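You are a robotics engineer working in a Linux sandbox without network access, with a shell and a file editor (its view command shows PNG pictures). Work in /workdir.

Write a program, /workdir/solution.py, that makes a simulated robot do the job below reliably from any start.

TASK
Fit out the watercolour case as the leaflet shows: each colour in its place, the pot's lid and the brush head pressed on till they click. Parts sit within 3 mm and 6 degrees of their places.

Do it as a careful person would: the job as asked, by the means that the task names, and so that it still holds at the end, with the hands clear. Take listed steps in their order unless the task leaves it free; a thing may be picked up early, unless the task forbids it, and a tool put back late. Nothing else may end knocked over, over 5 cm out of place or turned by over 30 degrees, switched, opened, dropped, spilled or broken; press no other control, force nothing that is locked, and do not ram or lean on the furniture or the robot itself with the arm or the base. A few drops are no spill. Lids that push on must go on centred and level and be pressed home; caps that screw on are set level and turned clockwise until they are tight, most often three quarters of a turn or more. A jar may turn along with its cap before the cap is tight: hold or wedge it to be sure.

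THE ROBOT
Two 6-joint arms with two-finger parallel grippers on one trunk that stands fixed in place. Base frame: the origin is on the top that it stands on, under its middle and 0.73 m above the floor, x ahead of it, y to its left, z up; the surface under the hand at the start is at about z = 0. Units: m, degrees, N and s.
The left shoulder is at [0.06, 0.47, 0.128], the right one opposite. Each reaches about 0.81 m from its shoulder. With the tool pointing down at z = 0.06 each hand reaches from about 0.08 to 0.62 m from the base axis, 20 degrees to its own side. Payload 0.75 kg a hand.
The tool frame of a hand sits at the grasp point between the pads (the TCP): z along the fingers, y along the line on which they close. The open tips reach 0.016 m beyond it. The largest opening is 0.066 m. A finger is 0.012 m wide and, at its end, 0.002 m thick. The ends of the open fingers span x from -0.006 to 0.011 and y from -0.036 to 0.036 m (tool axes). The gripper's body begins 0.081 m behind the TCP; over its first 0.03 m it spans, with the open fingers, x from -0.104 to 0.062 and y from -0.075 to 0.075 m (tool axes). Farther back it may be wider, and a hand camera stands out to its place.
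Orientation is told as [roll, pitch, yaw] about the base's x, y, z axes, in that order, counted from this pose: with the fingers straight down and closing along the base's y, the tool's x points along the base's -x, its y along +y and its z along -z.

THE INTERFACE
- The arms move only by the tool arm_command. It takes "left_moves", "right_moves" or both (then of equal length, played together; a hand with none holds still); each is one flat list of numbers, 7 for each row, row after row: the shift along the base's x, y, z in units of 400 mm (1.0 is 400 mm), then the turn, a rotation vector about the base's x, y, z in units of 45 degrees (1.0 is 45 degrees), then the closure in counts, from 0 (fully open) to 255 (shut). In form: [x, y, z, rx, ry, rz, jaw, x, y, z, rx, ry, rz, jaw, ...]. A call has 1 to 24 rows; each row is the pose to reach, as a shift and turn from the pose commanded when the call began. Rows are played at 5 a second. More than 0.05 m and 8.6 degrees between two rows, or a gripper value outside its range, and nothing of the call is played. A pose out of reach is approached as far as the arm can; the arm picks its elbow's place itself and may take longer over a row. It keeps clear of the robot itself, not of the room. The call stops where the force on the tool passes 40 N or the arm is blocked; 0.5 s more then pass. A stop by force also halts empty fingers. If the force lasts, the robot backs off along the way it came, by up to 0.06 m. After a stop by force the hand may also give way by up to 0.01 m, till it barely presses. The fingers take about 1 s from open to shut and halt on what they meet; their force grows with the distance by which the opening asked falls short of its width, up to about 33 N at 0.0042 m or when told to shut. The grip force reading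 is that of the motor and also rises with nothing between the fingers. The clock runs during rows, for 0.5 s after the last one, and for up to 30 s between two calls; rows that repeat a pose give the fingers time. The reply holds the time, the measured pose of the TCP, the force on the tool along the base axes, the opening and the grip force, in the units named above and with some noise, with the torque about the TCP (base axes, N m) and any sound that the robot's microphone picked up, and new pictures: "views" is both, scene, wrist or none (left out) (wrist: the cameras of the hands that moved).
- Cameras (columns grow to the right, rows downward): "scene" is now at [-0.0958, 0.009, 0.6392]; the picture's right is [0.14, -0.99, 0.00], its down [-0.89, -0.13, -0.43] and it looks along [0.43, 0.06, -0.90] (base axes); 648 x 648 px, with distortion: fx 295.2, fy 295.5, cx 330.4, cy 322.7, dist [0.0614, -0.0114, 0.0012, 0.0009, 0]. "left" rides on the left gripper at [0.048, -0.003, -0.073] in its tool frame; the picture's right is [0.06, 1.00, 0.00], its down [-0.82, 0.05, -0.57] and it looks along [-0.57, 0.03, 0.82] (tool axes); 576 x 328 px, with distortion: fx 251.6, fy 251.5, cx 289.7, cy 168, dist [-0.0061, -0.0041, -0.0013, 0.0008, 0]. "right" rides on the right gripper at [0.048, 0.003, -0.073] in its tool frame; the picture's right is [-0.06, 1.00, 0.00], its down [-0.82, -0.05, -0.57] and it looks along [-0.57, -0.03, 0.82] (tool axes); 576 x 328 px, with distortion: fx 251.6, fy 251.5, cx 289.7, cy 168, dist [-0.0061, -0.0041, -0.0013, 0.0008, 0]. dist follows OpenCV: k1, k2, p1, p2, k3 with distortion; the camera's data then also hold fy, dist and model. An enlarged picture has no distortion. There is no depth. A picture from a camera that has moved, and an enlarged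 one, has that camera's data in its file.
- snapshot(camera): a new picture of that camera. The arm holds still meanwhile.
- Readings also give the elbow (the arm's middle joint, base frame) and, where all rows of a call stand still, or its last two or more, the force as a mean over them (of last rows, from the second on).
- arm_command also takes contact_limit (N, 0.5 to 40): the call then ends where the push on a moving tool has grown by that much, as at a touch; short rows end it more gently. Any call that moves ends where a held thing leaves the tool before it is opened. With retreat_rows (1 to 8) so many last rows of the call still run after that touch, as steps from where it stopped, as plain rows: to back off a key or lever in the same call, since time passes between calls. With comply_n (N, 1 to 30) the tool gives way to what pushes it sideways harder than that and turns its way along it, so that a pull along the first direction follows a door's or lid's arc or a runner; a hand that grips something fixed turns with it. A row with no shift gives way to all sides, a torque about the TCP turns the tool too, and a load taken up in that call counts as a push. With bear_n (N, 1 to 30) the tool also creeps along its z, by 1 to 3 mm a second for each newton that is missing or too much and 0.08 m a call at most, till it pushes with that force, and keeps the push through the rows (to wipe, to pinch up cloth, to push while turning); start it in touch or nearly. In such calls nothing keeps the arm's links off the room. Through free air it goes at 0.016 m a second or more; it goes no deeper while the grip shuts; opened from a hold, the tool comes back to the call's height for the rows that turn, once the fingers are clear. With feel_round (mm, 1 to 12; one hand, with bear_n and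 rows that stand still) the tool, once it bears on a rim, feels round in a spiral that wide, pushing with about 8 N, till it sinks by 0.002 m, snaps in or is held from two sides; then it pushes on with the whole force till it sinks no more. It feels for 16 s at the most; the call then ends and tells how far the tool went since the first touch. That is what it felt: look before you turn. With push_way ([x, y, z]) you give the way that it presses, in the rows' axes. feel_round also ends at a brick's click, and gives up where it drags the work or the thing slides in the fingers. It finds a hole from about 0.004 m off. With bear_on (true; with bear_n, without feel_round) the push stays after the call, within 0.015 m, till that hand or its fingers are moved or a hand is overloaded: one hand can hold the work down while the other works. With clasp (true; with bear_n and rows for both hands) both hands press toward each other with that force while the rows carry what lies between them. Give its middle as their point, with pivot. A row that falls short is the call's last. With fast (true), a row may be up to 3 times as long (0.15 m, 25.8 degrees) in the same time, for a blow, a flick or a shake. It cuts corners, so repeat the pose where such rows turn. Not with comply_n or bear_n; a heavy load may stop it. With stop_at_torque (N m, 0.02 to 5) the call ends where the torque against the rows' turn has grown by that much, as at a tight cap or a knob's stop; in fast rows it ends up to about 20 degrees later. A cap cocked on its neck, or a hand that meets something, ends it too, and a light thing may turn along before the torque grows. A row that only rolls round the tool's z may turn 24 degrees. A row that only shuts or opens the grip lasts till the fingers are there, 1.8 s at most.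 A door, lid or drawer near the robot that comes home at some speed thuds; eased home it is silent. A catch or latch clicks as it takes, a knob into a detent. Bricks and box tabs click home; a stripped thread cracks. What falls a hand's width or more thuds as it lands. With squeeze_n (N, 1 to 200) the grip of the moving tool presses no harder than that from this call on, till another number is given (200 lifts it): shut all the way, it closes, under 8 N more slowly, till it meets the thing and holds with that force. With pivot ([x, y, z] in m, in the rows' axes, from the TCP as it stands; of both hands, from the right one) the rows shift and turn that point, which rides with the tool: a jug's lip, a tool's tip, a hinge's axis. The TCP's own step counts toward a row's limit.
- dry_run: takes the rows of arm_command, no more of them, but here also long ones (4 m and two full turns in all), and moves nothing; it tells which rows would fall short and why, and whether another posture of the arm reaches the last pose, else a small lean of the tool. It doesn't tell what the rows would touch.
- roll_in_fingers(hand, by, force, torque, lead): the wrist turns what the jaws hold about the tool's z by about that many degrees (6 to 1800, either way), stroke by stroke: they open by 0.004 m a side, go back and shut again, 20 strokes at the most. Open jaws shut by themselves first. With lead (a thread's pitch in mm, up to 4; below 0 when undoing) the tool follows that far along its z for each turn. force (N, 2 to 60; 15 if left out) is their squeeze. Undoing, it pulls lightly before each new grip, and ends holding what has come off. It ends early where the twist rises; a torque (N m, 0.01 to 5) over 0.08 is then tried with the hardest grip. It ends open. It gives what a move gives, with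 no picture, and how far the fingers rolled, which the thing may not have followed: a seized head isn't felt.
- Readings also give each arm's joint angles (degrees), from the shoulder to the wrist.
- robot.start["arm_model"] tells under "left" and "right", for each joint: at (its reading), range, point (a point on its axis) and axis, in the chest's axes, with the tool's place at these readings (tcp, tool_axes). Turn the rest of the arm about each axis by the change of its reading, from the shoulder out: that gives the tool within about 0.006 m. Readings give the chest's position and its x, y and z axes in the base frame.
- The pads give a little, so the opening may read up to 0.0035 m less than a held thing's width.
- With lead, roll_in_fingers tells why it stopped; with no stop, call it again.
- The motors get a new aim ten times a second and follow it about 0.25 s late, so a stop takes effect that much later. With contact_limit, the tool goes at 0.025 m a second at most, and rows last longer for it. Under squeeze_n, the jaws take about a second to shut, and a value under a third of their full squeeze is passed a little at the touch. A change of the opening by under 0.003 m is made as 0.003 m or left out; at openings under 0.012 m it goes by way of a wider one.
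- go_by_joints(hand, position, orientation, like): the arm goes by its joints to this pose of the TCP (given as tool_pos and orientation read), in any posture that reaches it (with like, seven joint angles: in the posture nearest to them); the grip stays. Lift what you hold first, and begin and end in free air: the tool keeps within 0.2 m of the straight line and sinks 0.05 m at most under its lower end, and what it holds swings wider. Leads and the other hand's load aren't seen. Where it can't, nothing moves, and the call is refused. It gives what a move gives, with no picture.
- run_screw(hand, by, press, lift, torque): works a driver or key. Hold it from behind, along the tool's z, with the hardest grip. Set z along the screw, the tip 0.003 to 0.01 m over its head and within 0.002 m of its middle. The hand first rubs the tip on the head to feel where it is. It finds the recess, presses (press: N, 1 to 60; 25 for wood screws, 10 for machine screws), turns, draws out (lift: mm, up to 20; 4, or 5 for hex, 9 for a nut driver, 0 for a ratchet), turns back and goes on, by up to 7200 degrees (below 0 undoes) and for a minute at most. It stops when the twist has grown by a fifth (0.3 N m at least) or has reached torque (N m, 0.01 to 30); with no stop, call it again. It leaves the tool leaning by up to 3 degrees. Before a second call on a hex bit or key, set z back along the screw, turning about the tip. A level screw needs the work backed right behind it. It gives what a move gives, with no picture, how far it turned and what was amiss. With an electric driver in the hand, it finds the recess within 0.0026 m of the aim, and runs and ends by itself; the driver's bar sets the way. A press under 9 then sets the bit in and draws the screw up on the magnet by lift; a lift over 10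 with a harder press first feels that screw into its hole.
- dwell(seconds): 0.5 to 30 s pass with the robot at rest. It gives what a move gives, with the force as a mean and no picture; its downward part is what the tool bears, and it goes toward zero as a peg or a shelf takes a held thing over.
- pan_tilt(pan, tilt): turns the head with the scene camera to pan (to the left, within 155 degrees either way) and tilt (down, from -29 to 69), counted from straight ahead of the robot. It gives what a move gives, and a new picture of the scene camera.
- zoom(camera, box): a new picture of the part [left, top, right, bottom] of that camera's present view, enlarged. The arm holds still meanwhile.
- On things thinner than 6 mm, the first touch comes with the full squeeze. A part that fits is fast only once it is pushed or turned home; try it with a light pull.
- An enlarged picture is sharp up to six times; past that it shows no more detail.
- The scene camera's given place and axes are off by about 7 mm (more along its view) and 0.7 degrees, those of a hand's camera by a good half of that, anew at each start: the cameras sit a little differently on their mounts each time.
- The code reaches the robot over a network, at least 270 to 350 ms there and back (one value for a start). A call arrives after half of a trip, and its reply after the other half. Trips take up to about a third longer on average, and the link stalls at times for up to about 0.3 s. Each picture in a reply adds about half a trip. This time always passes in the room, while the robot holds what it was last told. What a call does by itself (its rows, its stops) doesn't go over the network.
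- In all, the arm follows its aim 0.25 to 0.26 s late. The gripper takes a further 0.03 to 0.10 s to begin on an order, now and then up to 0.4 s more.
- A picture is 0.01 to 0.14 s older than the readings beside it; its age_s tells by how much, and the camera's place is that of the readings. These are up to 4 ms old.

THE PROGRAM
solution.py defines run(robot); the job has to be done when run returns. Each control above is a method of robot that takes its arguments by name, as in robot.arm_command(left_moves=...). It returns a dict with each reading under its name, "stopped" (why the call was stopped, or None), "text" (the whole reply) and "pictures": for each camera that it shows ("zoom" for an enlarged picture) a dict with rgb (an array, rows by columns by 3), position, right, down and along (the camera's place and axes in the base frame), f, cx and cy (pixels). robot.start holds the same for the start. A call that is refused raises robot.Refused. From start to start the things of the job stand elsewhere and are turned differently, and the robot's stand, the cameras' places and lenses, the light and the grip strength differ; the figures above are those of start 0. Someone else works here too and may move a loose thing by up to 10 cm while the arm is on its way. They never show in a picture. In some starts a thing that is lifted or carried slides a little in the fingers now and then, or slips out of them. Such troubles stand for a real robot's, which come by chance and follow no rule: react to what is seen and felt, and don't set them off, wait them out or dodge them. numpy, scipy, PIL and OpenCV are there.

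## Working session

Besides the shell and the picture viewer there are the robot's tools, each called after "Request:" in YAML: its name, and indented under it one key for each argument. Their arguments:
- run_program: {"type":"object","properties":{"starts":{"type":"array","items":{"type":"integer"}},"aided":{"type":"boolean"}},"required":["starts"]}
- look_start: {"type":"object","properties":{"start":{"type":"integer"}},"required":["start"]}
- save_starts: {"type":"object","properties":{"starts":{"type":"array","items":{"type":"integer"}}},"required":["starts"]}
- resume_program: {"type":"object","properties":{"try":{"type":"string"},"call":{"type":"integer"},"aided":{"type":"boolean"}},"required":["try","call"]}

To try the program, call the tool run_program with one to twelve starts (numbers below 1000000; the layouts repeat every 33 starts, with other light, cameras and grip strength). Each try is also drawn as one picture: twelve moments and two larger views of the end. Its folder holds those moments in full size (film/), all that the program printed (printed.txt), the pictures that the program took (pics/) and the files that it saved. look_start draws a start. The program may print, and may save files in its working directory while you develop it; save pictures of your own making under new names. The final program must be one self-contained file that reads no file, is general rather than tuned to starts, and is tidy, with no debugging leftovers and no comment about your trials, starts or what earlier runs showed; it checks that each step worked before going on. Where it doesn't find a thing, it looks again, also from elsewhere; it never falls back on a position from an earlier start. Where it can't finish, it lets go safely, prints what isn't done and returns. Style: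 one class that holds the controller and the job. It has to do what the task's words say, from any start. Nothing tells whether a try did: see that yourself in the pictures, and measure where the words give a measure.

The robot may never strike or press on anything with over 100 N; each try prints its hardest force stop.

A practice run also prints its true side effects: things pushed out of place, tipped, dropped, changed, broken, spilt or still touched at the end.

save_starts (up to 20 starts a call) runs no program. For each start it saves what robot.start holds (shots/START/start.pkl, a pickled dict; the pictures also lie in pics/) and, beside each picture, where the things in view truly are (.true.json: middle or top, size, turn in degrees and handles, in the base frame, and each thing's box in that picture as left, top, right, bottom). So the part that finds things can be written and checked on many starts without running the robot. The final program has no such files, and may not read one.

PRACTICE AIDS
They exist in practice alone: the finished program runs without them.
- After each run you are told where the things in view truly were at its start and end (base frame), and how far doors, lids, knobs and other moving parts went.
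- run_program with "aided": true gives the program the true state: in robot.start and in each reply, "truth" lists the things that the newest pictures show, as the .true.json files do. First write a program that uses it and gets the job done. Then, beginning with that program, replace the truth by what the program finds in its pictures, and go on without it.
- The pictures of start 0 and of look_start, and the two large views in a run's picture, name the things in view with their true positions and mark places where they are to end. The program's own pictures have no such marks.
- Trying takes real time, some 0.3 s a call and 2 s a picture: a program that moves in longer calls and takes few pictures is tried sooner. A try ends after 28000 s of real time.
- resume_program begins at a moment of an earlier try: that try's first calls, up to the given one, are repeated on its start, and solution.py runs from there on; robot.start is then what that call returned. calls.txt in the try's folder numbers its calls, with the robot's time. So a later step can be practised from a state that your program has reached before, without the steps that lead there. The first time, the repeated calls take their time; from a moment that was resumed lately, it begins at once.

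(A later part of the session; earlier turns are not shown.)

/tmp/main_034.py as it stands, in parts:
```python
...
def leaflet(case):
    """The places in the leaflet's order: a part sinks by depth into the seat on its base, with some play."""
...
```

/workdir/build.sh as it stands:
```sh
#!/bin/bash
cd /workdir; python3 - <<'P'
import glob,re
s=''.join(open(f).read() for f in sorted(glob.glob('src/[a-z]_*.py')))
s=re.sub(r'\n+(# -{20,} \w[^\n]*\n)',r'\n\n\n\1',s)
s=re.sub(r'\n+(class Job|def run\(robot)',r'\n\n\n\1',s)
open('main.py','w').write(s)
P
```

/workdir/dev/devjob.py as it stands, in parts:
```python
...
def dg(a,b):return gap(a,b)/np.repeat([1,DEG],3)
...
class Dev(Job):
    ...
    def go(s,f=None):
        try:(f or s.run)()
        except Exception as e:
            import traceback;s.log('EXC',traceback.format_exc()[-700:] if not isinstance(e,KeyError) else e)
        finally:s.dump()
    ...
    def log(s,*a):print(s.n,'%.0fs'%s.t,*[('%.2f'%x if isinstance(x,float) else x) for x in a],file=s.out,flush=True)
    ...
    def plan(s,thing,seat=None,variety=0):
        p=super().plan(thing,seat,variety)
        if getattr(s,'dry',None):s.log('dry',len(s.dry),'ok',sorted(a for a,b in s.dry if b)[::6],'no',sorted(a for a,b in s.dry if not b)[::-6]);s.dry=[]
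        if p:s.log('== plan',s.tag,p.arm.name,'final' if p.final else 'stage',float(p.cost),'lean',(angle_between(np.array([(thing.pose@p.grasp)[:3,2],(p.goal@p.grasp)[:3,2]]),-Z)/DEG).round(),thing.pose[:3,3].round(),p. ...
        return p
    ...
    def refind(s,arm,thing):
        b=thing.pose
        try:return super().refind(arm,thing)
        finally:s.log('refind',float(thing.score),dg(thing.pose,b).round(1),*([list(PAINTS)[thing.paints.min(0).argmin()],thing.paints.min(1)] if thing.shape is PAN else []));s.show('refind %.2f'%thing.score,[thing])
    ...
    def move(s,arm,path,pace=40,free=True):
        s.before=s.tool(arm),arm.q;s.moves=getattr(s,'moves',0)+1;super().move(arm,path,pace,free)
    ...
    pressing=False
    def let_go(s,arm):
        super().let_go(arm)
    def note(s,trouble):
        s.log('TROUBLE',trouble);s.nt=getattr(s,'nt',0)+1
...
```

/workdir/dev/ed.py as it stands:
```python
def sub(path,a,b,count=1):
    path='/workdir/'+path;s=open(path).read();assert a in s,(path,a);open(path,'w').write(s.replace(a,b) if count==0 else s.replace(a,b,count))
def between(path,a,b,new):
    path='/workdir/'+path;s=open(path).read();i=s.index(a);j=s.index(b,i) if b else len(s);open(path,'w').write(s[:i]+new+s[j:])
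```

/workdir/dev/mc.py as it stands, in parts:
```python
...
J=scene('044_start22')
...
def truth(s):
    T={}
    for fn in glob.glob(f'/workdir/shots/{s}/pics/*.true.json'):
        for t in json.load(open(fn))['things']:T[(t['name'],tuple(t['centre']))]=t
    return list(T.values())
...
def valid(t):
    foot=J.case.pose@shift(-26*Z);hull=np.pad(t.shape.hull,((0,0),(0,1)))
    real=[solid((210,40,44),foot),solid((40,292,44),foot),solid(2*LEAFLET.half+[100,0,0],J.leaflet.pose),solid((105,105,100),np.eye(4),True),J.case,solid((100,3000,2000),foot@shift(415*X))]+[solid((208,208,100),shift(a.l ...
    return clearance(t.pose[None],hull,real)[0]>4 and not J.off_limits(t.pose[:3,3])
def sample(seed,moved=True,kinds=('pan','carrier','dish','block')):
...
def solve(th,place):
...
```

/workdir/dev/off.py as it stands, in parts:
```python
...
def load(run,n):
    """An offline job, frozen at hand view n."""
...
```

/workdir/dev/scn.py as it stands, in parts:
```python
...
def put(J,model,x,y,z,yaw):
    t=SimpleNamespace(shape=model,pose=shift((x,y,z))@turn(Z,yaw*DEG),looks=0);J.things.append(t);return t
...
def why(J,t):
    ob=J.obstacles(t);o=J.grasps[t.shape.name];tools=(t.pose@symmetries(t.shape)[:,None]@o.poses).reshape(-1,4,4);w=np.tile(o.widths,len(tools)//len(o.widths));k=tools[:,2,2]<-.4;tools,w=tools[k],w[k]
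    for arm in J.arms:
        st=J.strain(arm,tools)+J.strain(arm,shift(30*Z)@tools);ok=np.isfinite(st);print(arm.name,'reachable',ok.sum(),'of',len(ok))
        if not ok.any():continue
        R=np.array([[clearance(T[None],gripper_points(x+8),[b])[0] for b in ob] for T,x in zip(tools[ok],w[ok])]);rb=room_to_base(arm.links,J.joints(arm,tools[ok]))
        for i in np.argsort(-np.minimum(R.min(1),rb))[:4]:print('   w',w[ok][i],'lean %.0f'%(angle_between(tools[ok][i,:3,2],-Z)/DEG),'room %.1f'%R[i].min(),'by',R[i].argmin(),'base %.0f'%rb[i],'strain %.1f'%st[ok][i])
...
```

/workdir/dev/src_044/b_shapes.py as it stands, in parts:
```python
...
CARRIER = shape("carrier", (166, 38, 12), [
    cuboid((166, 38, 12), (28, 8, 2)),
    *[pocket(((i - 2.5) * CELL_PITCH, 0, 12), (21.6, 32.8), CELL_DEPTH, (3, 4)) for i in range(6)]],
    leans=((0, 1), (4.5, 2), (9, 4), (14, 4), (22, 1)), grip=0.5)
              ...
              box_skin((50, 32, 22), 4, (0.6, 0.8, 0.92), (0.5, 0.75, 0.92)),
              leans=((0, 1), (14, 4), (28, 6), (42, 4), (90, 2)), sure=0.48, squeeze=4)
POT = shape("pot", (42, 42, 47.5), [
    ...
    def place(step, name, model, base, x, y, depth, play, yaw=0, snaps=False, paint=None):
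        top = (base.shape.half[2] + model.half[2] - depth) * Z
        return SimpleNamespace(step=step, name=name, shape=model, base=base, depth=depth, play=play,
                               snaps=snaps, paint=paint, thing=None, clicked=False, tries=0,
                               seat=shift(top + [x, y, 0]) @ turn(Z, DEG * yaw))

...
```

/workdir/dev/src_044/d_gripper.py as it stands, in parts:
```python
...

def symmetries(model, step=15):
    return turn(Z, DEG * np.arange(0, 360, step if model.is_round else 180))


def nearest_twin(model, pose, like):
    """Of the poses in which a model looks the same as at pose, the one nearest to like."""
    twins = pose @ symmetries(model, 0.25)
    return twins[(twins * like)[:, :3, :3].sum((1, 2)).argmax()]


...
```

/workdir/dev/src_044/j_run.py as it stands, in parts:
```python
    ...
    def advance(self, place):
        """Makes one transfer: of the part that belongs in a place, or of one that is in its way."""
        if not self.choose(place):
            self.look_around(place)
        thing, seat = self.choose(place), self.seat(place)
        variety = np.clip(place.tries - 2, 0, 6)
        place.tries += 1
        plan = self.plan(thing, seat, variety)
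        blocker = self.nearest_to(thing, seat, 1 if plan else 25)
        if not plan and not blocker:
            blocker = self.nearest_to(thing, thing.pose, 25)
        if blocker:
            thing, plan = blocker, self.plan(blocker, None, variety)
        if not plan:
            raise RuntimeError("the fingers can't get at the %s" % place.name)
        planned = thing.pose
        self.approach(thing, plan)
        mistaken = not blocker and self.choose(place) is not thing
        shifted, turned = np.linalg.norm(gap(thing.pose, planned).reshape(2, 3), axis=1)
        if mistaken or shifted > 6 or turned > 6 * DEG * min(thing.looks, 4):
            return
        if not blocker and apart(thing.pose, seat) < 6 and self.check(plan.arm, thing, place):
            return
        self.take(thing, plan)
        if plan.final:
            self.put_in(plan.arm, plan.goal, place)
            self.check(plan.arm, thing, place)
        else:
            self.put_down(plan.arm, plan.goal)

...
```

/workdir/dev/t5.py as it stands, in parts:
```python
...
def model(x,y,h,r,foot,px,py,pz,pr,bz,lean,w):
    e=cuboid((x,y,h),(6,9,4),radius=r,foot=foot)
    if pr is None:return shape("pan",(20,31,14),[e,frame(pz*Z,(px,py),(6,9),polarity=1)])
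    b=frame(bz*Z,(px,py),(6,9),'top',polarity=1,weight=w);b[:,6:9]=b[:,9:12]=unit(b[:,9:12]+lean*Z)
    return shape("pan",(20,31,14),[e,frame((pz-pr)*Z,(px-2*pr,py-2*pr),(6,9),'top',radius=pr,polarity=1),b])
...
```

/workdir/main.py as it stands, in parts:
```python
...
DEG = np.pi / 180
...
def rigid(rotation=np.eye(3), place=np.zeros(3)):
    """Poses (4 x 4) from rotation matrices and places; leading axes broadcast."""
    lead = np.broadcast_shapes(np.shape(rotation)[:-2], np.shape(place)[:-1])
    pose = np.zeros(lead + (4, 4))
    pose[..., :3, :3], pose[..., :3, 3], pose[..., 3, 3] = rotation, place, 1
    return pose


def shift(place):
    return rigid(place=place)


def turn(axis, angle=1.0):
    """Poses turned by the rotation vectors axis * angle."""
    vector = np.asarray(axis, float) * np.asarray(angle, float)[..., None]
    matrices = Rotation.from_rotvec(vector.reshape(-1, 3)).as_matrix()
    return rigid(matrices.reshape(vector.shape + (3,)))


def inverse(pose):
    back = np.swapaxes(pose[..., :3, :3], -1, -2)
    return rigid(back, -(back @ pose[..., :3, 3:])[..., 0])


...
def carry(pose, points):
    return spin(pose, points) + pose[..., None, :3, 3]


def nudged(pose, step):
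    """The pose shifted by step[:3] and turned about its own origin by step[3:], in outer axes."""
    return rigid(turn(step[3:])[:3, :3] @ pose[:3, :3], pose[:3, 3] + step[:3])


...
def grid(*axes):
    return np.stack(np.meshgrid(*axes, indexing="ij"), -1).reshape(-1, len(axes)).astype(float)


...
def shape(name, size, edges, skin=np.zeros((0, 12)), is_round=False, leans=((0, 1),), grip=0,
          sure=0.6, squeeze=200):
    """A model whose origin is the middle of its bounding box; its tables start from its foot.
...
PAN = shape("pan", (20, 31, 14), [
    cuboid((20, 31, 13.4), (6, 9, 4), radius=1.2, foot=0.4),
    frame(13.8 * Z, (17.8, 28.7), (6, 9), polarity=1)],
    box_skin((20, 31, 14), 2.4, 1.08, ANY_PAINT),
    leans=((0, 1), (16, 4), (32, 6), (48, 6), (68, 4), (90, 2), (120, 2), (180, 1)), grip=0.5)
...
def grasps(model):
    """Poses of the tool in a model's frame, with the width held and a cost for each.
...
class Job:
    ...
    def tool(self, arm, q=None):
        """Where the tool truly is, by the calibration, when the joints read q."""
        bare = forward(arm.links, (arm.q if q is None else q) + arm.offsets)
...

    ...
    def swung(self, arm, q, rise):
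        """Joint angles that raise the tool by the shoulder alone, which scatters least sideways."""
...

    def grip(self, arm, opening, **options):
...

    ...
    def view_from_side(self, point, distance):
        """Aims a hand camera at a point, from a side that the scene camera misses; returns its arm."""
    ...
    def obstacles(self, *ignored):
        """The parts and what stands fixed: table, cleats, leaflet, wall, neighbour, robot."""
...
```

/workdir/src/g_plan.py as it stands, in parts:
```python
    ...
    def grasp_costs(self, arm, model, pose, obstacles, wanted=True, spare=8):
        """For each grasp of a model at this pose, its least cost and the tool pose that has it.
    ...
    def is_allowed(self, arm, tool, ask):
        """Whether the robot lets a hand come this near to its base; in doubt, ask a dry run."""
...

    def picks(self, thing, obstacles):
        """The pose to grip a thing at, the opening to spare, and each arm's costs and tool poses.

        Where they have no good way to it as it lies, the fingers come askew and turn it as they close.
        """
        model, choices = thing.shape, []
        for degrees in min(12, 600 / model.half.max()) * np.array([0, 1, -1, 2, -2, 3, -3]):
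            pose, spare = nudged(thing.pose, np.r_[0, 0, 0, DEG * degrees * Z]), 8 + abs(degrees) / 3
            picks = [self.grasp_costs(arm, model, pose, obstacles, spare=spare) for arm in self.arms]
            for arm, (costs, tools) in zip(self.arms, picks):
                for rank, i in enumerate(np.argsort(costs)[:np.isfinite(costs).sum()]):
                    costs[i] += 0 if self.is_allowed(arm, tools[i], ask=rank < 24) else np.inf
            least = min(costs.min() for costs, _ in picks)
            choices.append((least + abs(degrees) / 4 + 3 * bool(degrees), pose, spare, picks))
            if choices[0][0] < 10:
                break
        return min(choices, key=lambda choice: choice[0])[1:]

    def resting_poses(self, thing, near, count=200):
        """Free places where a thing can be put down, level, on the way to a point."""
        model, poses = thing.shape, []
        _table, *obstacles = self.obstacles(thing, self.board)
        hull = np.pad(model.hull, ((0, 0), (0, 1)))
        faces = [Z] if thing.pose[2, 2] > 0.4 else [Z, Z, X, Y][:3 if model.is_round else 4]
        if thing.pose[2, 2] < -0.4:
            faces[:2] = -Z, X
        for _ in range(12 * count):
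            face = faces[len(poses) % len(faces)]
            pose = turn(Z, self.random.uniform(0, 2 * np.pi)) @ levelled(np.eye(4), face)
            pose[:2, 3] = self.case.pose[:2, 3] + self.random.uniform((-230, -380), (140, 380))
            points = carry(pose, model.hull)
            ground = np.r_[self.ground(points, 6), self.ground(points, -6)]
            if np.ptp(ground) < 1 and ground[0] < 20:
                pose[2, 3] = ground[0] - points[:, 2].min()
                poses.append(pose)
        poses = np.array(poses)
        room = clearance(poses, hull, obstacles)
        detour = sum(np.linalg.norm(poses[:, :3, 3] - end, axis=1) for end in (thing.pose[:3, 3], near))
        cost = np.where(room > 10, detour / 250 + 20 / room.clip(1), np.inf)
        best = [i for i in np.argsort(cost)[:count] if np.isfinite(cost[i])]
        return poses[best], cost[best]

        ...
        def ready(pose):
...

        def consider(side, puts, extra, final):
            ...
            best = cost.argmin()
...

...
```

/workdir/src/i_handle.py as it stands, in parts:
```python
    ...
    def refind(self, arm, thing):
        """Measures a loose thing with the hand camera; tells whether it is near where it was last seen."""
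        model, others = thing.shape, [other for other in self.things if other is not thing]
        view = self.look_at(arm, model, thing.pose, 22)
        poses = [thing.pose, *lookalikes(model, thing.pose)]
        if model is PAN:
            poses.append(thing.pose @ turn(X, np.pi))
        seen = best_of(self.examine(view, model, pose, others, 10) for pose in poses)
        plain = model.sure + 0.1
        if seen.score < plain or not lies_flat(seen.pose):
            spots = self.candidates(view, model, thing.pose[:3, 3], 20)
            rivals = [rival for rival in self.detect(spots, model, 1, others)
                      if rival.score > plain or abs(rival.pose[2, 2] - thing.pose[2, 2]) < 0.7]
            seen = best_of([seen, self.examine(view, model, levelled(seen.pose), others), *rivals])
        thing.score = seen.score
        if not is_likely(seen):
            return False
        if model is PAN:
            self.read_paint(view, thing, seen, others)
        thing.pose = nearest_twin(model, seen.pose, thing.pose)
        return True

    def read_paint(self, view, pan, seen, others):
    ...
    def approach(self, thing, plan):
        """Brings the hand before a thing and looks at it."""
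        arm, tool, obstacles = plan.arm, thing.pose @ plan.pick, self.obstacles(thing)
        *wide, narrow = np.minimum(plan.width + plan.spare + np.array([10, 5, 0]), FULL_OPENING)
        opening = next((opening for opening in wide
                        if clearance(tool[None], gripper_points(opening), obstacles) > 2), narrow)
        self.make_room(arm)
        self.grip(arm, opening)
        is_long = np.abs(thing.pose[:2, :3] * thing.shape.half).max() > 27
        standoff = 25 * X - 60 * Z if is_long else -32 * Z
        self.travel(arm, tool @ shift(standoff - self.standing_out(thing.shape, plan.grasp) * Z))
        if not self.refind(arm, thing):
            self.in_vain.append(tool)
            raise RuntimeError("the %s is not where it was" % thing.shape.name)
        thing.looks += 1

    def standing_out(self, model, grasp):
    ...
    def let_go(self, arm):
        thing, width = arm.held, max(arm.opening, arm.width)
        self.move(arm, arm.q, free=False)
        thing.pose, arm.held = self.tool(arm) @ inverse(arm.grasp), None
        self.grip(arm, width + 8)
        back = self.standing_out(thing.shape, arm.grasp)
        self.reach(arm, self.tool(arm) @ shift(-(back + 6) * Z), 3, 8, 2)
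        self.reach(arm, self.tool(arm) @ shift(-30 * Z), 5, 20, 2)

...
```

```bash
cd /workdir; PYTHONPATH=dev python3 - <<'P'
from ed import *
between('src/g_plan.py','            toward = (thing','                for side in (0, 1):\n                    consider(side, puts','''            toward = (thing.pose if seat is None else seat)[:3, 3]
            righting = np.abs(self.grasps[model.name].poses[:, 2, 2] + 0.7) < 0.12
            for pose, detour in zip(*self.resting_poses(thing, toward)):
                puts = [self.grasp_costs(arm, model, pose, obstacles,
                                         np.isfinite(np.minimum(pick[0], end[0])) | righting)
                        for arm, pick, end in zip(self.arms, picks, ends)]
                onward = min([30 - 10 * pose[2, 2] + put[0][righting].min(initial=15) for put in puts]
                             + [(put[0] + end[0]).min() for put, end in zip(puts, ends) if ready(pose)])
''')
P
./build.sh; cd dev; python3 mc.py 0 0 0 "[1532]"; python3 - <<'P'
from mc import *
for seed,m in((1532,0),(328,1)):
    L,th,pl=sample(seed,m);t0=time.time();print(solve(th,pl),time.time()-t0)
P
cat > mc2.py <<'P'
from mc import *
a,b=map(int,sys.argv[1:3]);bad=0;n=0;t0=time.time()
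for seed in range(a,b):
    L,th,pl=sample(seed,1,('pan',));r=np.random.default_rng(seed);low=carry(th.pose,PAN.hull)[:,2].min()
    th.pose=rigid((turn(Z,r.uniform(0,7))@[turn(Y,np.pi/2),turn(X,np.pi/2),turn(X,np.pi)][seed%3])[:3,:3],th.pose[:3,3]);th.pose[2,3]+=low-carry(th.pose,PAN.hull)[:,2].min()
    if not valid(th):continue
    p0=th.pose;ok,st=solve(th,pl);n+=1
    if not ok or len(st)>2+(seed%3==2):print(seed,ok,L,p0[:3,3].round(),'up %.0f'%p0[2,2],st,flush=True)
    if time.time()-t0>480:break
print(n,time.time()-t0)
P
(python3 mc2.py 0 200 > /tmp/m1.txt & python3 mc2.py 1000 1200 > /tmp/m0.txt; wait); cat /tmp/m1.txt /tmp/m0.txt
```

```text
bad 0 hard 1 of 0 18s
(True, [('l', 39.3, 0), ('l', 38.9, 0), ('l', 15.3, 0), ('l', 2.3, 0)]) 17.843440055847168
(True, [('l', 39.8, 0), ('l', 15.8, 0), ('l', 2.4, 0)]) 13.723442316055298
0 True 23 [324. 410.  22.] up 0 [('l', 39.0, 0), ('l', 15.9, 0), ('l', 2.2, 0)]
6 True 12 [141. 349.  10.] up 0 [('l', 41.0, 0), ('l', 15.2, 0), ('l', 2.4, 0)]
7 True 13 [260. 432.  28.] up 0 [('l', 39.9, 0), ('l', 15.9, 0), ('l', 3.1, 0)]
12 True 17 [255. 130.  22.] up 0 [('l', 38.8, 0), ('l', 18.7, 0), ('l', 2.8, 0)]
16 True 15 [170. 305.  16.] up 0 [('l', 39.6, 0), ('l', 14.7, 0), ('l', 2.3, 0)]
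18 True 25 [440. 186.  22.] up 0 [('l', 38.6, 0), ('l', 16.0, 0), ('l', 3.3, 0)]
21 True 8 [505. 418.  22.] up 0 [('l', 38.7, 0), ('l', 15.1, 0), ('l', 2.2, 0)]
22 True 21 [187. 498.  16.] up 0 [('l', 51.3, 12), ('l', 15.2, 0), ('l', 2.6, 0)]
24 True 10 [256. 523.  22.] up 0 [('l', 40.0, 0), ('l', 15.1, 0), ('l', 2.3, 0)]
25 True 15 [588. 419.  16.] up 0 [('l', 39.3, 0), ('l', 16.4, 0), ('l', 2.4, 0)]
28 True 18 [572. 332.  16.] up 0 [('l', 41.3, 0), ('l', 38.8, 0), ('l', 15.1, 0), ('l', 2.5, 0)]
33 True 24 [311. 417.  22.] up 0 [('l', 39.5, 0), ('l', 15.9, 0), ('l', 2.7, 0)]
40 True 15 [282. 408.  28.] up 0 [('l', 39.1, 0), ('l', 15.8, 0), ('l', 2.3, 0)]
49 True 1 [213. 466.  28.] up 0 [('l', 41.8, 0), ('l', 15.0, 0), ('l', 2.5, 0)]
51 True 26 [177. 272.  10.] up 0 [('l', 39.7, 0), ('l', 14.6, 0), ('l', 2.3, 0)]
52 True 27 [299. 371.  28.] up 0 [('l', 38.6, 0), ('l', 14.5, 0), ('l', 2.2, 0)]
54 True 8 [478. 176.  22.] up 0 [('l', 38.9, 0), ('l', 14.9, 0), ('l', 2.2, 0)]
55 480.1037006378174
1002 True 16 [114. 317.  10.] up 0 [('l', 43.4, 0), ('l', 16.1, 0), ('l', 2.8, 0)]
1003 True 8 [496. 263.  28.] up 0 [('l', 38.1, 0), ('l', 14.5, 0), ('l', 2.3, 0)]
1026 True 17 [180. 430.  10.] up 0 [('l', 45.7, 0), ('l', 15.2, 0), ('l', 2.5, 0)]
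1031 True 11 [210. 377.  19.] up -1 [('l', 48.1, 0), ('l', 38.5, 0), ('l', 23.6, 0), ('l', 2.5, 0)]
1039 True 14 [450. 259.  28.] up 0 [('l', 38.5, 0), ('l', 17.1, 0), ('l', 2.6, 0)]
1041 True 9 [277. 508.  10.] up 0 [('l', 40.2, 0), ('l', 15.7, 0), ('l', 2.6, 0)]
1045 True 27 [253. 537.  16.] up 0 [('l', 39.8, 0), ('l', 16.3, 0), ('l', 2.5, 0)]
1047 True 9 [265. 556.  10.] up 0 [('l', 40.3, 0), ('l', 36.0, 0), ('l', 3.0, 0)]
1048 True 21 [287. 435.  28.] up 0 [('l', 39.3, 0), ('l', 18.5, 0), ('l', 2.7, 0)]
1050 True 9 [173. 529.  10.] up 0 [('l', 46.9, 0), ('l', 15.8, 0), ('l', 2.9, 0)]
1052 True 17 [164. 107.   7.] up -1 [('l', 60.4, 0), ('l', 47.6, 0), ('l', 15.5, 0), ('l', 2.8, 0)]
1056 True 9 [181. 375.  10.] up 0 [('l', 45.4, 0), ('l', 26.4, 0), ('l', 3.1, 0)]
1057 True 23 [129. 227.  16.] up 0 [('l', 39.2, 0), ('l', 21.9, 0), ('l', 2.4, 0)]
1059 True 17 [260. 519.  10.] up 0 [('l', 40.7, 0), ('l', 17.4, 0), ('l', 4.4, 0)]
63 483.86553859710693
```

```bash
cd /workdir/dev; cat > mc3.py <<'P'
import mc
from mc import *
TR={L:truth(L) for L in range(28)};mc.truth=lambda L:TR[L]
a,b,moved=map(int,sys.argv[1:4]);bad=0;n=0;t0=time.time();sk=0
for seed in (range(a,b) if len(sys.argv)<5 else eval(sys.argv[4])):
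    L,th,pl=sample(seed,moved);n+=1
    if th.shape is DISH and seed%2:
        low=th.pose[2,3]-9;th.shape=[POT,LID,HEAD][seed//2%3];th.pose[2,3]=low+th.shape.half[2]
    pose,spare,picks=J.picks(th,J.obstacles(th));c=min(x.min() for x,_ in picks);sk+=spare>8
    if c>14:bad+=c>99;print(seed,L,th.shape.name,th.pose[:3,3].round(),'up %.0f'%th.pose[2,2],'yaw %.0f'%(np.arctan2(th.pose[1,0],th.pose[0,0])/DEG%180),'leaflet y %.0f'%carry(inverse(J.leaflet.pose),th.pose[None,:3,3])[0,1],'cost %.1f'%c,'skew',round(3*(spare-8)),flush=True)
    if time.time()-t0>400:break
print('bad',bad,'skewed',sk,'of',n)
P
(python3 mc3.py 2000 9000 1 > /tmp/m1.txt & python3 mc3.py 10000 19000 0 > /tmp/m0.txt; wait); cat /tmp/m1.txt /tmp/m0.txt
```

```text
3236 17 carrier [ 657. -291.    6.] up 1 yaw 131 leaflet y -317 cost inf skew 0
3324 17 carrier [ 689. -307.    6.] up 1 yaw 91 leaflet y -333 cost inf skew 0
4278 3 carrier [ 613. -274.    6.] up 1 yaw 141 leaflet y -296 cost inf skew 0
4833 17 carrier [ 683. -288.    6.] up 1 yaw 83 leaflet y -314 cost inf skew 0
5005 22 pan [192. 459.   7.] up 1 yaw 33 leaflet y 430 cost inf skew 0
6566 17 carrier [ 642. -280.    6.] up 1 yaw 115 leaflet y -306 cost inf skew 0
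bad 6 skewed 29 of 7000
11248 9 carrier [ 611. -211.    6.] up 1 yaw 125 leaflet y -310 cost inf skew 0
12428 9 carrier [ 613. -219.    6.] up 1 yaw 125 leaflet y -317 cost inf skew 0
bad 2 skewed 34 of 7510
```

```bash
cd /workdir; PYTHONPATH=dev python3 - <<'P'
from ed import *
between('src/g_plan.py','    def picks(self','    def resting_poses','''    def picks(self, thing, obstacles):
        """The pose to grip a thing at, the opening to spare, and each arm's costs and tool poses."""
        least, best = np.inf, None
        for penalty, offset, degrees in dodges(thing.shape):
            if least < penalty + 3:
                break
            pose = nudged(thing.pose @ shift(offset * X), np.r_[0, 0, 0, DEG * degrees * Z])
            spare = 8 + abs(degrees) / 3
            picks = [self.grasp_costs(arm, thing.shape, pose, obstacles, spare=spare) for arm in self.arms]
            for arm, (costs, tools) in zip(self.arms, picks):
                for rank, i in enumerate(np.argsort(costs)[:np.isfinite(costs).sum()]):
                    costs[i] += 0 if self.is_allowed(arm, tools[i], ask=rank < 24) else np.inf
            cost = penalty + min(costs.min() for costs, _ in picks)
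            if cost <= least:
                least, best = cost, (pose, spare, picks)
        return best

''')
sub('src/d_gripper.py','''def symmetries(''','''def dodges(model):
    """Ways to a thing in a tight spot, the cheapest first: penalty, offset along it, degrees askew.

    Fingers that come askew turn the thing straight as they close.
    """
    offsets = range(-50, 51, 25) if model is CARRIER else [0]
    ways = grid(offsets, min(12, 600 / model.half.max()) * np.arange(-3, 4))
    return sorted((6 * way.any() + np.abs(way) @ [1 / 12, 1 / 6], *way) for way in ways)


def symmetries(''')
sub('src/b_shapes.py','(90, 2)), sure=0.48, squeeze=4)','(90, 2)), grip=3, sure=0.48, squeeze=4)')
sub('src/i_handle.py','''        thing, width = arm.held, max(arm.opening, arm.width)
        self.move(arm, arm.q, free=False)
        thing.pose, arm.held = self.tool(arm) @ inverse(arm.grasp), None
        self.grip(arm, width + 8)
''','''        """Opens the fingers, higher up if their tips are caught in a seat, and backs off."""
        thing, closed, width = arm.held, arm.opening, max(arm.opening, arm.width)
        self.move(arm, arm.q, free=False)
        thing.pose, arm.held = self.tool(arm) @ inverse(arm.grasp), None
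        self.grip(arm, width + 8)
        if arm.opening < width + 2:
            self.grip(arm, closed)
            self.move(arm, self.swung(arm, arm.q, 5), 2.5, free=False)
            self.grip(arm, width + 8)
''')
sub('src/j_run.py','''        if not plan:
            raise RuntimeError("the fingers can't get at the %s" % place.name)
''','''        if not plan:
            arm = None if thing.looks else self.view_from_side(thing.pose[:3, 3], 170)
            if arm and self.refind(arm, thing):
                return
            raise RuntimeError("the fingers can't get at the %s" % place.name)
''')
sub('src/i_handle.py','''            raise RuntimeError("the %s is not where it was" % thing.shape.name)
        thing.looks += 1
''','''            raise RuntimeError("the %s is not where it was" % thing.shape.name)
''')
sub('src/i_handle.py','''        thing.pose = nearest_twin(model, seen.pose, thing.pose)
        return True
''','''        thing.pose, thing.looks = nearest_twin(model, seen.pose, thing.pose), thing.looks + 1
        return True
''')
sub('dev/devjob.py',"""*(['SKEW',round(3*(p.spare-8))] if p.spare>8 else []))""","""*(['SKEW',dg(p.pick,p.grasp).round()] if np.abs(p.pick-p.grasp).max()>.01 else []))""")
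sub('dev/devjob.py',"""    def let_go(s,arm):
        super().let_go(arm)
""","""    def grip(s,arm,opening,**k):
        o=arm.opening;super().grip(arm,opening,**k)
        if opening>o+3 and arm.opening<opening-4:s.log('STUCK',float(o),float(opening),float(arm.opening))
""")
P
./build.sh; cd dev; python3 mc3.py 0 0 1 "[3236,3324,4278,4833,5005,6566]";python3 mc3.py 0 0 0 "[11248,12428]"; python3 - <<'P'
from mc import *
for seed,m in((3236,1),(4278,1),(11248,0)):
    L,th,pl=sample(seed,m);t0=time.time();print(solve(th,pl),time.time()-t0)
L,th,pl=sample(3324,1);why(J,th)
L,th,pl=sample(5005,1);why(J,th)
P
python3 scn.py 2>&1 | tail -3
```

```text
3236 17 carrier [ 657. -291.    6.] up 1 yaw 131 leaflet y -317 cost inf skew 22
3324 17 carrier [ 689. -307.    6.] up 1 yaw 91 leaflet y -333 cost inf skew 22
4833 17 carrier [ 683. -288.    6.] up 1 yaw 83 leaflet y -314 cost inf skew 22
5005 22 pan [192. 459.   7.] up 1 yaw 33 leaflet y 430 cost inf skew 36
bad 4 skewed 6 of 6
bad 0 skewed 2 of 2
(False, []) 2.623511552810669
(True, [('r', 8.7, 22)]) 0.4047563076019287
(True, [('r', 17.0, 22), ('l', 2.0, 0)]) 2.7660763263702393
left reachable 0 of 136
right reachable 0 of 136
left reachable 152 of 272
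   w 31.0 lean 38 room 1.4 by 14 base -3 strain 16.7
   w 31.0 lean 38 room 1.4 by 14 base -3 strain 16.7
   w 31.0 lean 38 room 0.8 by 14 base -4 strain 17.5
   w 31.0 lean 38 room 0.8 by 14 base -4 strain 17.5
right reachable 0 of 272
   w 31.0 lean 30 room -0.4 by 14 base 6 strain 10.9
   w 31.0 lean 30 room -0.4 by 14 base 6 strain 10.9
right reachable 0 of 272
```

```bash
cd /workdir; cat > solution.py <<'P'
import sys,pickle
sys.path.insert(0,'/workdir');sys.path.insert(0,'/workdir/dev')
from devjob import *
import main
def run(robot):
    here=np.array(robot.start['left_tool_pos'])
    known=[pickle.load(open(f'/workdir/shots/{s}/start.pkl','rb'))['left_tool_pos'] for s in(21,22,23,26)]
    J=Dev(robot);J.limit=10
    if min(np.linalg.norm(here-k) for k in known)>.002:
        J.log('FORCED');plain=main.dodges
        def forced(model):
            w=plain(model);n=sum(p.tries for p in J.places);r=np.random.default_rng(len([p for p in J.places if p.thing]))
            if model.is_round or max([p.tries for p in J.places if not p.thing])>2:return w
            c=[x for x in w if (abs(x[1])>30 if model is CARRIER else abs(x[2])>20)];c=c[r.integers(len(c))]
            return [(0,*c[1:])]+[(x[0]+30,*x[1:]) for x in w]
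        main.dodges=forced
    J.go()
P
python3 -c "
import pickle
for s in(21,22,23,26,9,17):print(pickle.load(open(f'/workdir/shots/{s}/start.pkl','rb'))['left_tool_pos'])"
```

```text
[0.3084, 0.2828, 0.2919]
[0.3011, 0.186, 0.2745]
[0.3408, 0.3372, 0.2588]
[0.3454, 0.4312, 0.2833]
[0.2755, 0.3155, 0.3151]
[0.3232, 0.1432, 0.2655]
```

Request:
run_program:
  starts: [21,22,23,26,9,17]
  aided: true

```text
start 21: the program ran to its end; ended at 1392 s after 770 calls; force stops 0; side effects: none; picture: runs/049_start21/film.png
truly, at the start (base frame, m): pan carrier middle [0.503, -0.202, 0.018], turned 91.0 degrees; pan carrier middle [0.163, -0.008, 0.014], turned -10.0 degrees; yellow paint pan middle [0.339, 0.324, 0.019], turned -91.0 degrees; orange paint pan middle [0.414, 0.251, 0.019], turned -160.0 degrees; red paint pan middle [0.518, 0.307, 0.019], turned -40.0 degrees; pink paint pan middle [0.179, 0.463, 0.01], turned 54.0 degrees; purple paint pan middle [0.309, 0.405, 0.019], turned -8.0 degrees; blue paint pan middle [0.23, 0.202, 0.019], turned -131.0 degrees; teal paint pan middle [0.418, 0.503, 0.013], turned -1.0 degrees; green paint pan middle [0.505, 0.478, 0.019], turned -97.0 degrees; beige paint pan middle [0.295, 0.282, 0.019], turned 126.0 degrees; brown paint pan middle [0.411, 0.364, 0.019], turned -6.0 degrees; grey paint pan middle [0.172, 0.326, 0.007], turned -10.0 degrees; black paint pan middle [0.18, 0.224, 0.007], turned -22.0 degrees; mixing dish middle [0.169, -0.211, 0.009], turned -51.0 degrees; blotting block middle [0.42, -0.105, 0.023], turned -90.0 degrees
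truly, at the end (base frame, m): pan carrier middle [0.358, 0.121, 0.039], turned 90.0 degrees; pan carrier middle [0.418, 0.12, 0.039], turned -90.0 degrees; yellow paint pan middle [0.418, 0.185, 0.047], turned -90.0 degrees; orange paint pan middle [0.418, 0.159, 0.047], turned -90.0 degrees; red paint pan middle [0.418, 0.133, 0.047], turned 90.0 degrees; pink paint pan middle [0.418, 0.108, 0.047], turned 90.0 degrees; purple paint pan middle [0.419, 0.081, 0.047], turned -90.0 degrees; blue paint pan middle [0.418, 0.055, 0.047], turned 90.0 degrees; teal paint pan middle [0.358, 0.186, 0.047], turned -90.0 degrees; green paint pan middle [0.358, 0.16, 0.047], turned 90.0 degrees; beige paint pan middle [0.358, 0.134, 0.047], turned 90.0 degrees; brown paint pan middle [0.358, 0.108, 0.047], turned -90.0 degrees; grey paint pan middle [0.358, 0.082, 0.047], turned -90.0 degrees; black paint pan middle [0.359, 0.056, 0.047], turned 90.0 degrees; mixing dish middle [0.3, 0.171, 0.04], turned 48.0 degrees; blotting block middle [0.299, 0.094, 0.041], turned -90.0 degrees
The case is fitted out.

start 22: the program ran to its end; ended at 1729 s after 899 calls; force stops 0; side effects: none; picture: runs/049_start22/film.png
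truly, at the start (base frame, m): pan carrier middle [0.486, -0.202, 0.018], turned -87.0 degrees; pan carrier middle [0.393, -0.301, 0.018], turned 86.0 degrees; yellow paint pan middle [0.517, 0.095, 0.019], turned 47.0 degrees; orange paint pan middle [0.232, 0.481, 0.007], turned -67.0 degrees; red paint pan middle [0.545, 0.283, 0.007], turned 67.0 degrees; pink paint pan middle [0.22, 0.399, 0.019], turned 89.0 degrees; purple paint pan middle [0.543, 0.029, 0.01], turned 168.0 degrees; blue paint pan middle [0.29, 0.496, 0.007], turned 94.0 degrees; teal paint pan middle [0.508, 0.185, 0.019], turned -143.0 degrees; green paint pan middle [0.365, 0.455, 0.007], turned 83.0 degrees; beige paint pan middle [0.167, 0.073, 0.007], turned -167.0 degrees; brown paint pan middle [0.5, 0.435, 0.019], turned -11.0 degrees; grey paint pan middle [0.181, 0.153, 0.007], turned 35.0 degrees; black paint pan middle [0.188, 0.317, 0.014], turned 54.0 degrees; mixing dish middle [0.311, -0.168, 0.021], turned -74.0 degrees; blotting block middle [0.217, -0.177, 0.023], turned 28.0 degrees
truly, at the end (base frame, m): pan carrier middle [0.417, 0.07, 0.039], turned -90.0 degrees; pan carrier middle [0.357, 0.071, 0.039], turned -90.0 degrees; yellow paint pan middle [0.417, 0.135, 0.047], turned 90.0 degrees; orange paint pan middle [0.417, 0.11, 0.047], turned 90.0 degrees; red paint pan middle [0.417, 0.083, 0.047], turned 90.0 degrees; pink paint pan middle [0.417, 0.058, 0.047], turned -90.0 degrees; purple paint pan middle [0.417, 0.032, 0.047], turned 90.0 degrees; blue paint pan middle [0.417, 0.005, 0.047], turned 90.0 degrees; teal paint pan middle [0.357, 0.136, 0.047], turned -90.0 degrees; green paint pan middle [0.357, 0.11, 0.047], turned -90.0 degrees; beige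 paint pan middle [0.357, 0.084, 0.047], turned 90.0 degrees; brown paint pan middle [0.357, 0.058, 0.047], turned -90.0 degrees; grey paint pan middle [0.357, 0.033, 0.047], turned -90.0 degrees; black paint pan middle [0.356, 0.006, 0.047], turned -90.0 degrees; mixing dish middle [0.3, 0.121, 0.04], turned -130.0 degrees; blotting block middle [0.298, 0.045, 0.041], turned -90.0 degrees
The case is fitted out.

start 23: the program ran to its end; ended at 1698 s after 887 calls; force stops 0; side effects: none; picture: runs/049_start23/film.png
truly, at the start (base frame, m): pan carrier middle [0.494, -0.143, 0.018], turned 114.0 degrees; pan carrier middle [0.405, -0.083, 0.018], turned -90.0 degrees; yellow paint pan middle [0.315, 0.535, 0.019], turned 24.0 degrees; orange paint pan middle [0.519, 0.545, 0.019], turned 69.0 degrees; red paint pan middle [0.185, 0.564, 0.007], turned 168.0 degrees; pink paint pan middle [0.164, 0.298, 0.007], turned 36.0 degrees; purple paint pan middle [0.183, 0.243, 0.007], turned -5.0 degrees; blue paint pan middle [0.243, 0.558, 0.019], turned 147.0 degrees; teal paint pan middle [0.534, 0.312, 0.01], turned -90.0 degrees; green paint pan middle [0.428, 0.624, 0.007], turned 132.0 degrees; beige paint pan middle [0.339, 0.376, 0.019], turned -135.0 degrees; brown paint pan middle [0.226, 0.38, 0.019], turned 33.0 degrees; grey paint pan middle [0.485, 0.191, 0.019], turned 32.0 degrees; black paint pan middle [0.439, 0.471, 0.019], turned -167.0 degrees; mixing dish middle [0.177, -0.142, 0.015], turned 173.0 degrees; blotting block middle [0.314, -0.011, 0.023], turned -61.0 degrees
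truly, at the end (base frame, m): pan carrier middle [0.418, 0.221, 0.039], turned 90.0 degrees; pan carrier middle [0.357, 0.221, 0.039], turned 90.0 degrees; yellow paint pan middle [0.418, 0.286, 0.047], turned -90.0 degrees; orange paint pan middle [0.418, 0.26, 0.047], turned -90.0 degrees; red paint pan middle [0.417, 0.234, 0.047], turned -90.0 degrees; pink paint pan middle [0.417, 0.208, 0.047], turned 90.0 degrees; purple paint pan middle [0.417, 0.182, 0.047], turned -90.0 degrees; blue paint pan middle [0.418, 0.156, 0.047], turned -90.0 degrees; teal paint pan middle [0.358, 0.286, 0.047], turned -90.0 degrees; green paint pan middle [0.358, 0.26, 0.047], turned 90.0 degrees; beige paint pan middle [0.358, 0.234, 0.047], turned 90.0 degrees; brown paint pan middle [0.358, 0.208, 0.047], turned -90.0 degrees; grey paint pan middle [0.357, 0.182, 0.047], turned 90.0 degrees; black paint pan middle [0.357, 0.156, 0.047], turned 90.0 degrees; mixing dish middle [0.3, 0.271, 0.04], turned 65.0 degrees; blotting block middle [0.301, 0.195, 0.041], turned -90.0 degrees
The case is fitted out.

start 26: the program ran to its end; ended at 1482 s after 786 calls; force stops 0; side effects: none; picture: runs/049_start26/film.png
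truly, at the start (base frame, m): pan carrier middle [0.125, -0.024, 0.006], turned -115.0 degrees; pan carrier middle [0.41, -0.053, 0.018], turned 176.0 degrees; yellow paint pan middle [0.177, 0.411, 0.007], turned 116.0 degrees; orange paint pan middle [0.157, 0.278, 0.007], turned -18.0 degrees; red paint pan middle [0.184, 0.23, 0.007], turned -7.0 degrees; pink paint pan middle [0.477, 0.443, 0.019], turned -61.0 degrees; purple paint pan middle [0.539, 0.483, 0.007], turned -140.0 degrees; blue paint pan middle [0.46, 0.562, 0.007], turned -19.0 degrees; teal paint pan middle [0.193, 0.343, 0.015], turned 138.0 degrees; green paint pan middle [0.527, 0.526, 0.015], turned 85.0 degrees; beige paint pan middle [0.209, 0.137, 0.019], turned 23.0 degrees; brown paint pan middle [0.518, 0.349, 0.019], turned 136.0 degrees; grey paint pan middle [0.412, 0.38, 0.019], turned -4.0 degrees; black paint pan middle [0.298, 0.535, 0.019], turned -179.0 degrees; mixing dish middle [0.525, -0.183, 0.019], turned 151.0 degrees; blotting block middle [0.265, -0.066, 0.023], turned 20.0 degrees
truly, at the end (base frame, m): pan carrier middle [0.358, 0.171, 0.039], turned -90.0 degrees; pan carrier middle [0.417, 0.171, 0.039], turned 90.0 degrees; yellow paint pan middle [0.417, 0.236, 0.047], turned -90.0 degrees; orange paint pan middle [0.417, 0.21, 0.047], turned -90.0 degrees; red paint pan middle [0.418, 0.184, 0.047], turned -90.0 degrees; pink paint pan middle [0.417, 0.158, 0.047], turned -90.0 degrees; purple paint pan middle [0.417, 0.132, 0.047], turned 90.0 degrees; blue paint pan middle [0.417, 0.106, 0.047], turned -90.0 degrees; teal paint pan middle [0.358, 0.236, 0.047], turned 90.0 degrees; green paint pan middle [0.358, 0.21, 0.047], turned -90.0 degrees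; beige paint pan middle [0.358, 0.184, 0.047], turned -90.0 degrees; brown paint pan middle [0.358, 0.158, 0.047], turned -90.0 degrees; grey paint pan middle [0.358, 0.132, 0.047], turned -90.0 degrees; black paint pan middle [0.358, 0.106, 0.047], turned 90.0 degrees; mixing dish middle [0.3, 0.22, 0.04], turned -103.0 degrees; blotting block middle [0.301, 0.144, 0.041], turned 90.0 degrees
The case is fitted out.

start 9: the program ran to its end; ended at 1396 s after 716 calls; force stops 0; side effects: pb teal is still touched; picture: runs/049_start9/film.png
truly, at the start (base frame, m): pan carrier middle [0.61, -0.215, 0.006], turned -89.0 degrees; pan carrier middle [0.4, -0.133, 0.018], turned -17.0 degrees; yellow paint pan middle [0.503, 0.208, 0.019], turned 135.0 degrees; orange paint pan middle [0.377, 0.499, 0.015], turned 49.0 degrees; red paint pan middle [0.16, 0.317, 0.007], turned 11.0 degrees; pink paint pan middle [0.415, 0.401, 0.019], turned 54.0 degrees; purple paint pan middle [0.215, 0.514, 0.007], turned -20.0 degrees; blue paint pan middle [0.226, 0.444, 0.019], turned 47.0 degrees; teal paint pan middle [0.442, 0.334, 0.019], turned -130.0 degrees; green paint pan middle [0.438, 0.245, 0.019], turned 179.0 degrees; beige paint pan middle [0.493, 0.373, 0.019], turned -170.0 degrees; brown paint pan middle [0.518, 0.489, 0.019], turned -85.0 degrees; grey paint pan middle [0.25, 0.348, 0.019], turned 42.0 degrees; black paint pan middle [0.296, 0.509, 0.01], turned 111.0 degrees; mixing dish middle [0.168, -0.088, 0.009], turned 161.0 degrees; blotting block middle [0.201, 0.089, 0.023], turned -119.0 degrees
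truly, at the end (base frame, m): pan carrier middle [0.417, 0.121, 0.039], turned -90.0 degrees; pan carrier middle [0.358, 0.12, 0.039], turned 90.0 degrees; yellow paint pan middle [0.418, 0.186, 0.047], turned 89.0 degrees; orange paint pan middle [0.417, 0.16, 0.047], turned -91.0 degrees; red paint pan middle [0.417, 0.134, 0.047], turned 90.0 degrees; pink paint pan middle [0.417, 0.108, 0.047], turned -91.0 degrees; purple paint pan middle [0.417, 0.082, 0.047], turned 89.0 degrees; blue paint pan middle [0.417, 0.056, 0.047], turned 90.0 degrees; teal paint pan middle [0.427, 0.339, 0.038], turned -139.0 degrees; green paint pan middle [0.438, 0.245, 0.019], turned 179.0 degrees; beige paint pan middle [0.493, 0.373, 0.019], turned -170.0 degrees; brown paint pan middle [0.518, 0.489, 0.019], turned -85.0 degrees; grey paint pan middle [0.25, 0.348, 0.019], turned 42.0 degrees; black paint pan middle [0.296, 0.509, 0.01], turned 111.0 degrees; mixing dish middle [0.168, -0.088, 0.009], turned 161.0 degrees; blotting block middle [0.201, 0.089, 0.023], turned -119.0 degrees

start 17: the program ran to its end; ended at 1208 s after 581 calls; force stops 0; side effects: none; picture: runs/049_start17/film.png
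truly, at the start (base frame, m): pan carrier middle [0.603, -0.293, 0.006], turned -131.0 degrees; pan carrier middle [0.405, -0.233, 0.018], turned -90.0 degrees; yellow paint pan middle [0.207, 0.467, 0.007], turned -81.0 degrees; orange paint pan middle [0.383, 0.274, 0.019], turned -42.0 degrees; red paint pan middle [0.217, 0.117, 0.019], turned 77.0 degrees; pink paint pan middle [0.361, 0.339, 0.019], turned -67.0 degrees; purple paint pan middle [0.329, 0.265, 0.019], turned -155.0 degrees; blue paint pan middle [0.301, 0.472, 0.007], turned -139.0 degrees; teal paint pan middle [0.443, 0.495, 0.007], turned 147.0 degrees; green paint pan middle [0.346, 0.194, 0.019], turned -100.0 degrees; beige paint pan middle [0.496, 0.366, 0.019], turned -23.0 degrees; brown paint pan middle [0.509, 0.467, 0.007], turned -168.0 degrees; grey paint pan middle [0.501, 0.071, 0.019], turned -99.0 degrees; black paint pan middle [0.515, 0.228, 0.019], turned -110.0 degrees; mixing dish middle [0.309, -0.194, 0.021], turned -27.0 degrees; blotting block middle [0.195, -0.012, 0.022], turned -51.0 degrees
truly, at the end (base frame, m): pan carrier middle [0.418, 0.07, 0.039], turned -90.0 degrees; pan carrier middle [0.358, 0.069, 0.039], turned 90.0 degrees; yellow paint pan middle [0.418, 0.136, 0.047], turned 90.0 degrees; orange paint pan middle [0.391, 0.285, 0.019], turned 51.0 degrees; red paint pan middle [0.417, 0.083, 0.047], turned 89.0 degrees; pink paint pan middle [0.386, 0.351, 0.019], turned 40.0 degrees; purple paint pan middle [0.326, 0.268, 0.019], turned -164.0 degrees; blue paint pan middle [0.323, 0.403, 0.019], turned -175.0 degrees; teal paint pan middle [0.443, 0.495, 0.007], turned 147.0 degrees; green paint pan middle [0.346, 0.194, 0.019], turned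 -100.0 degrees; brown paint pan middle [0.509, 0.467, 0.007], turned -168.0 degrees; grey paint pan middle [0.501, 0.071, 0.019], turned -99.0 degrees; black paint pan middle [0.515, 0.228, 0.019], turned -110.0 degrees; mixing dish middle [0.309, -0.194, 0.021], turned -27.0 degrees; blotting block middle [0.194, -0.012, 0.021], turned -51.0 degrees; water pot middle [0.325, -0.285, 0.036], turned 180.0 degrees
```

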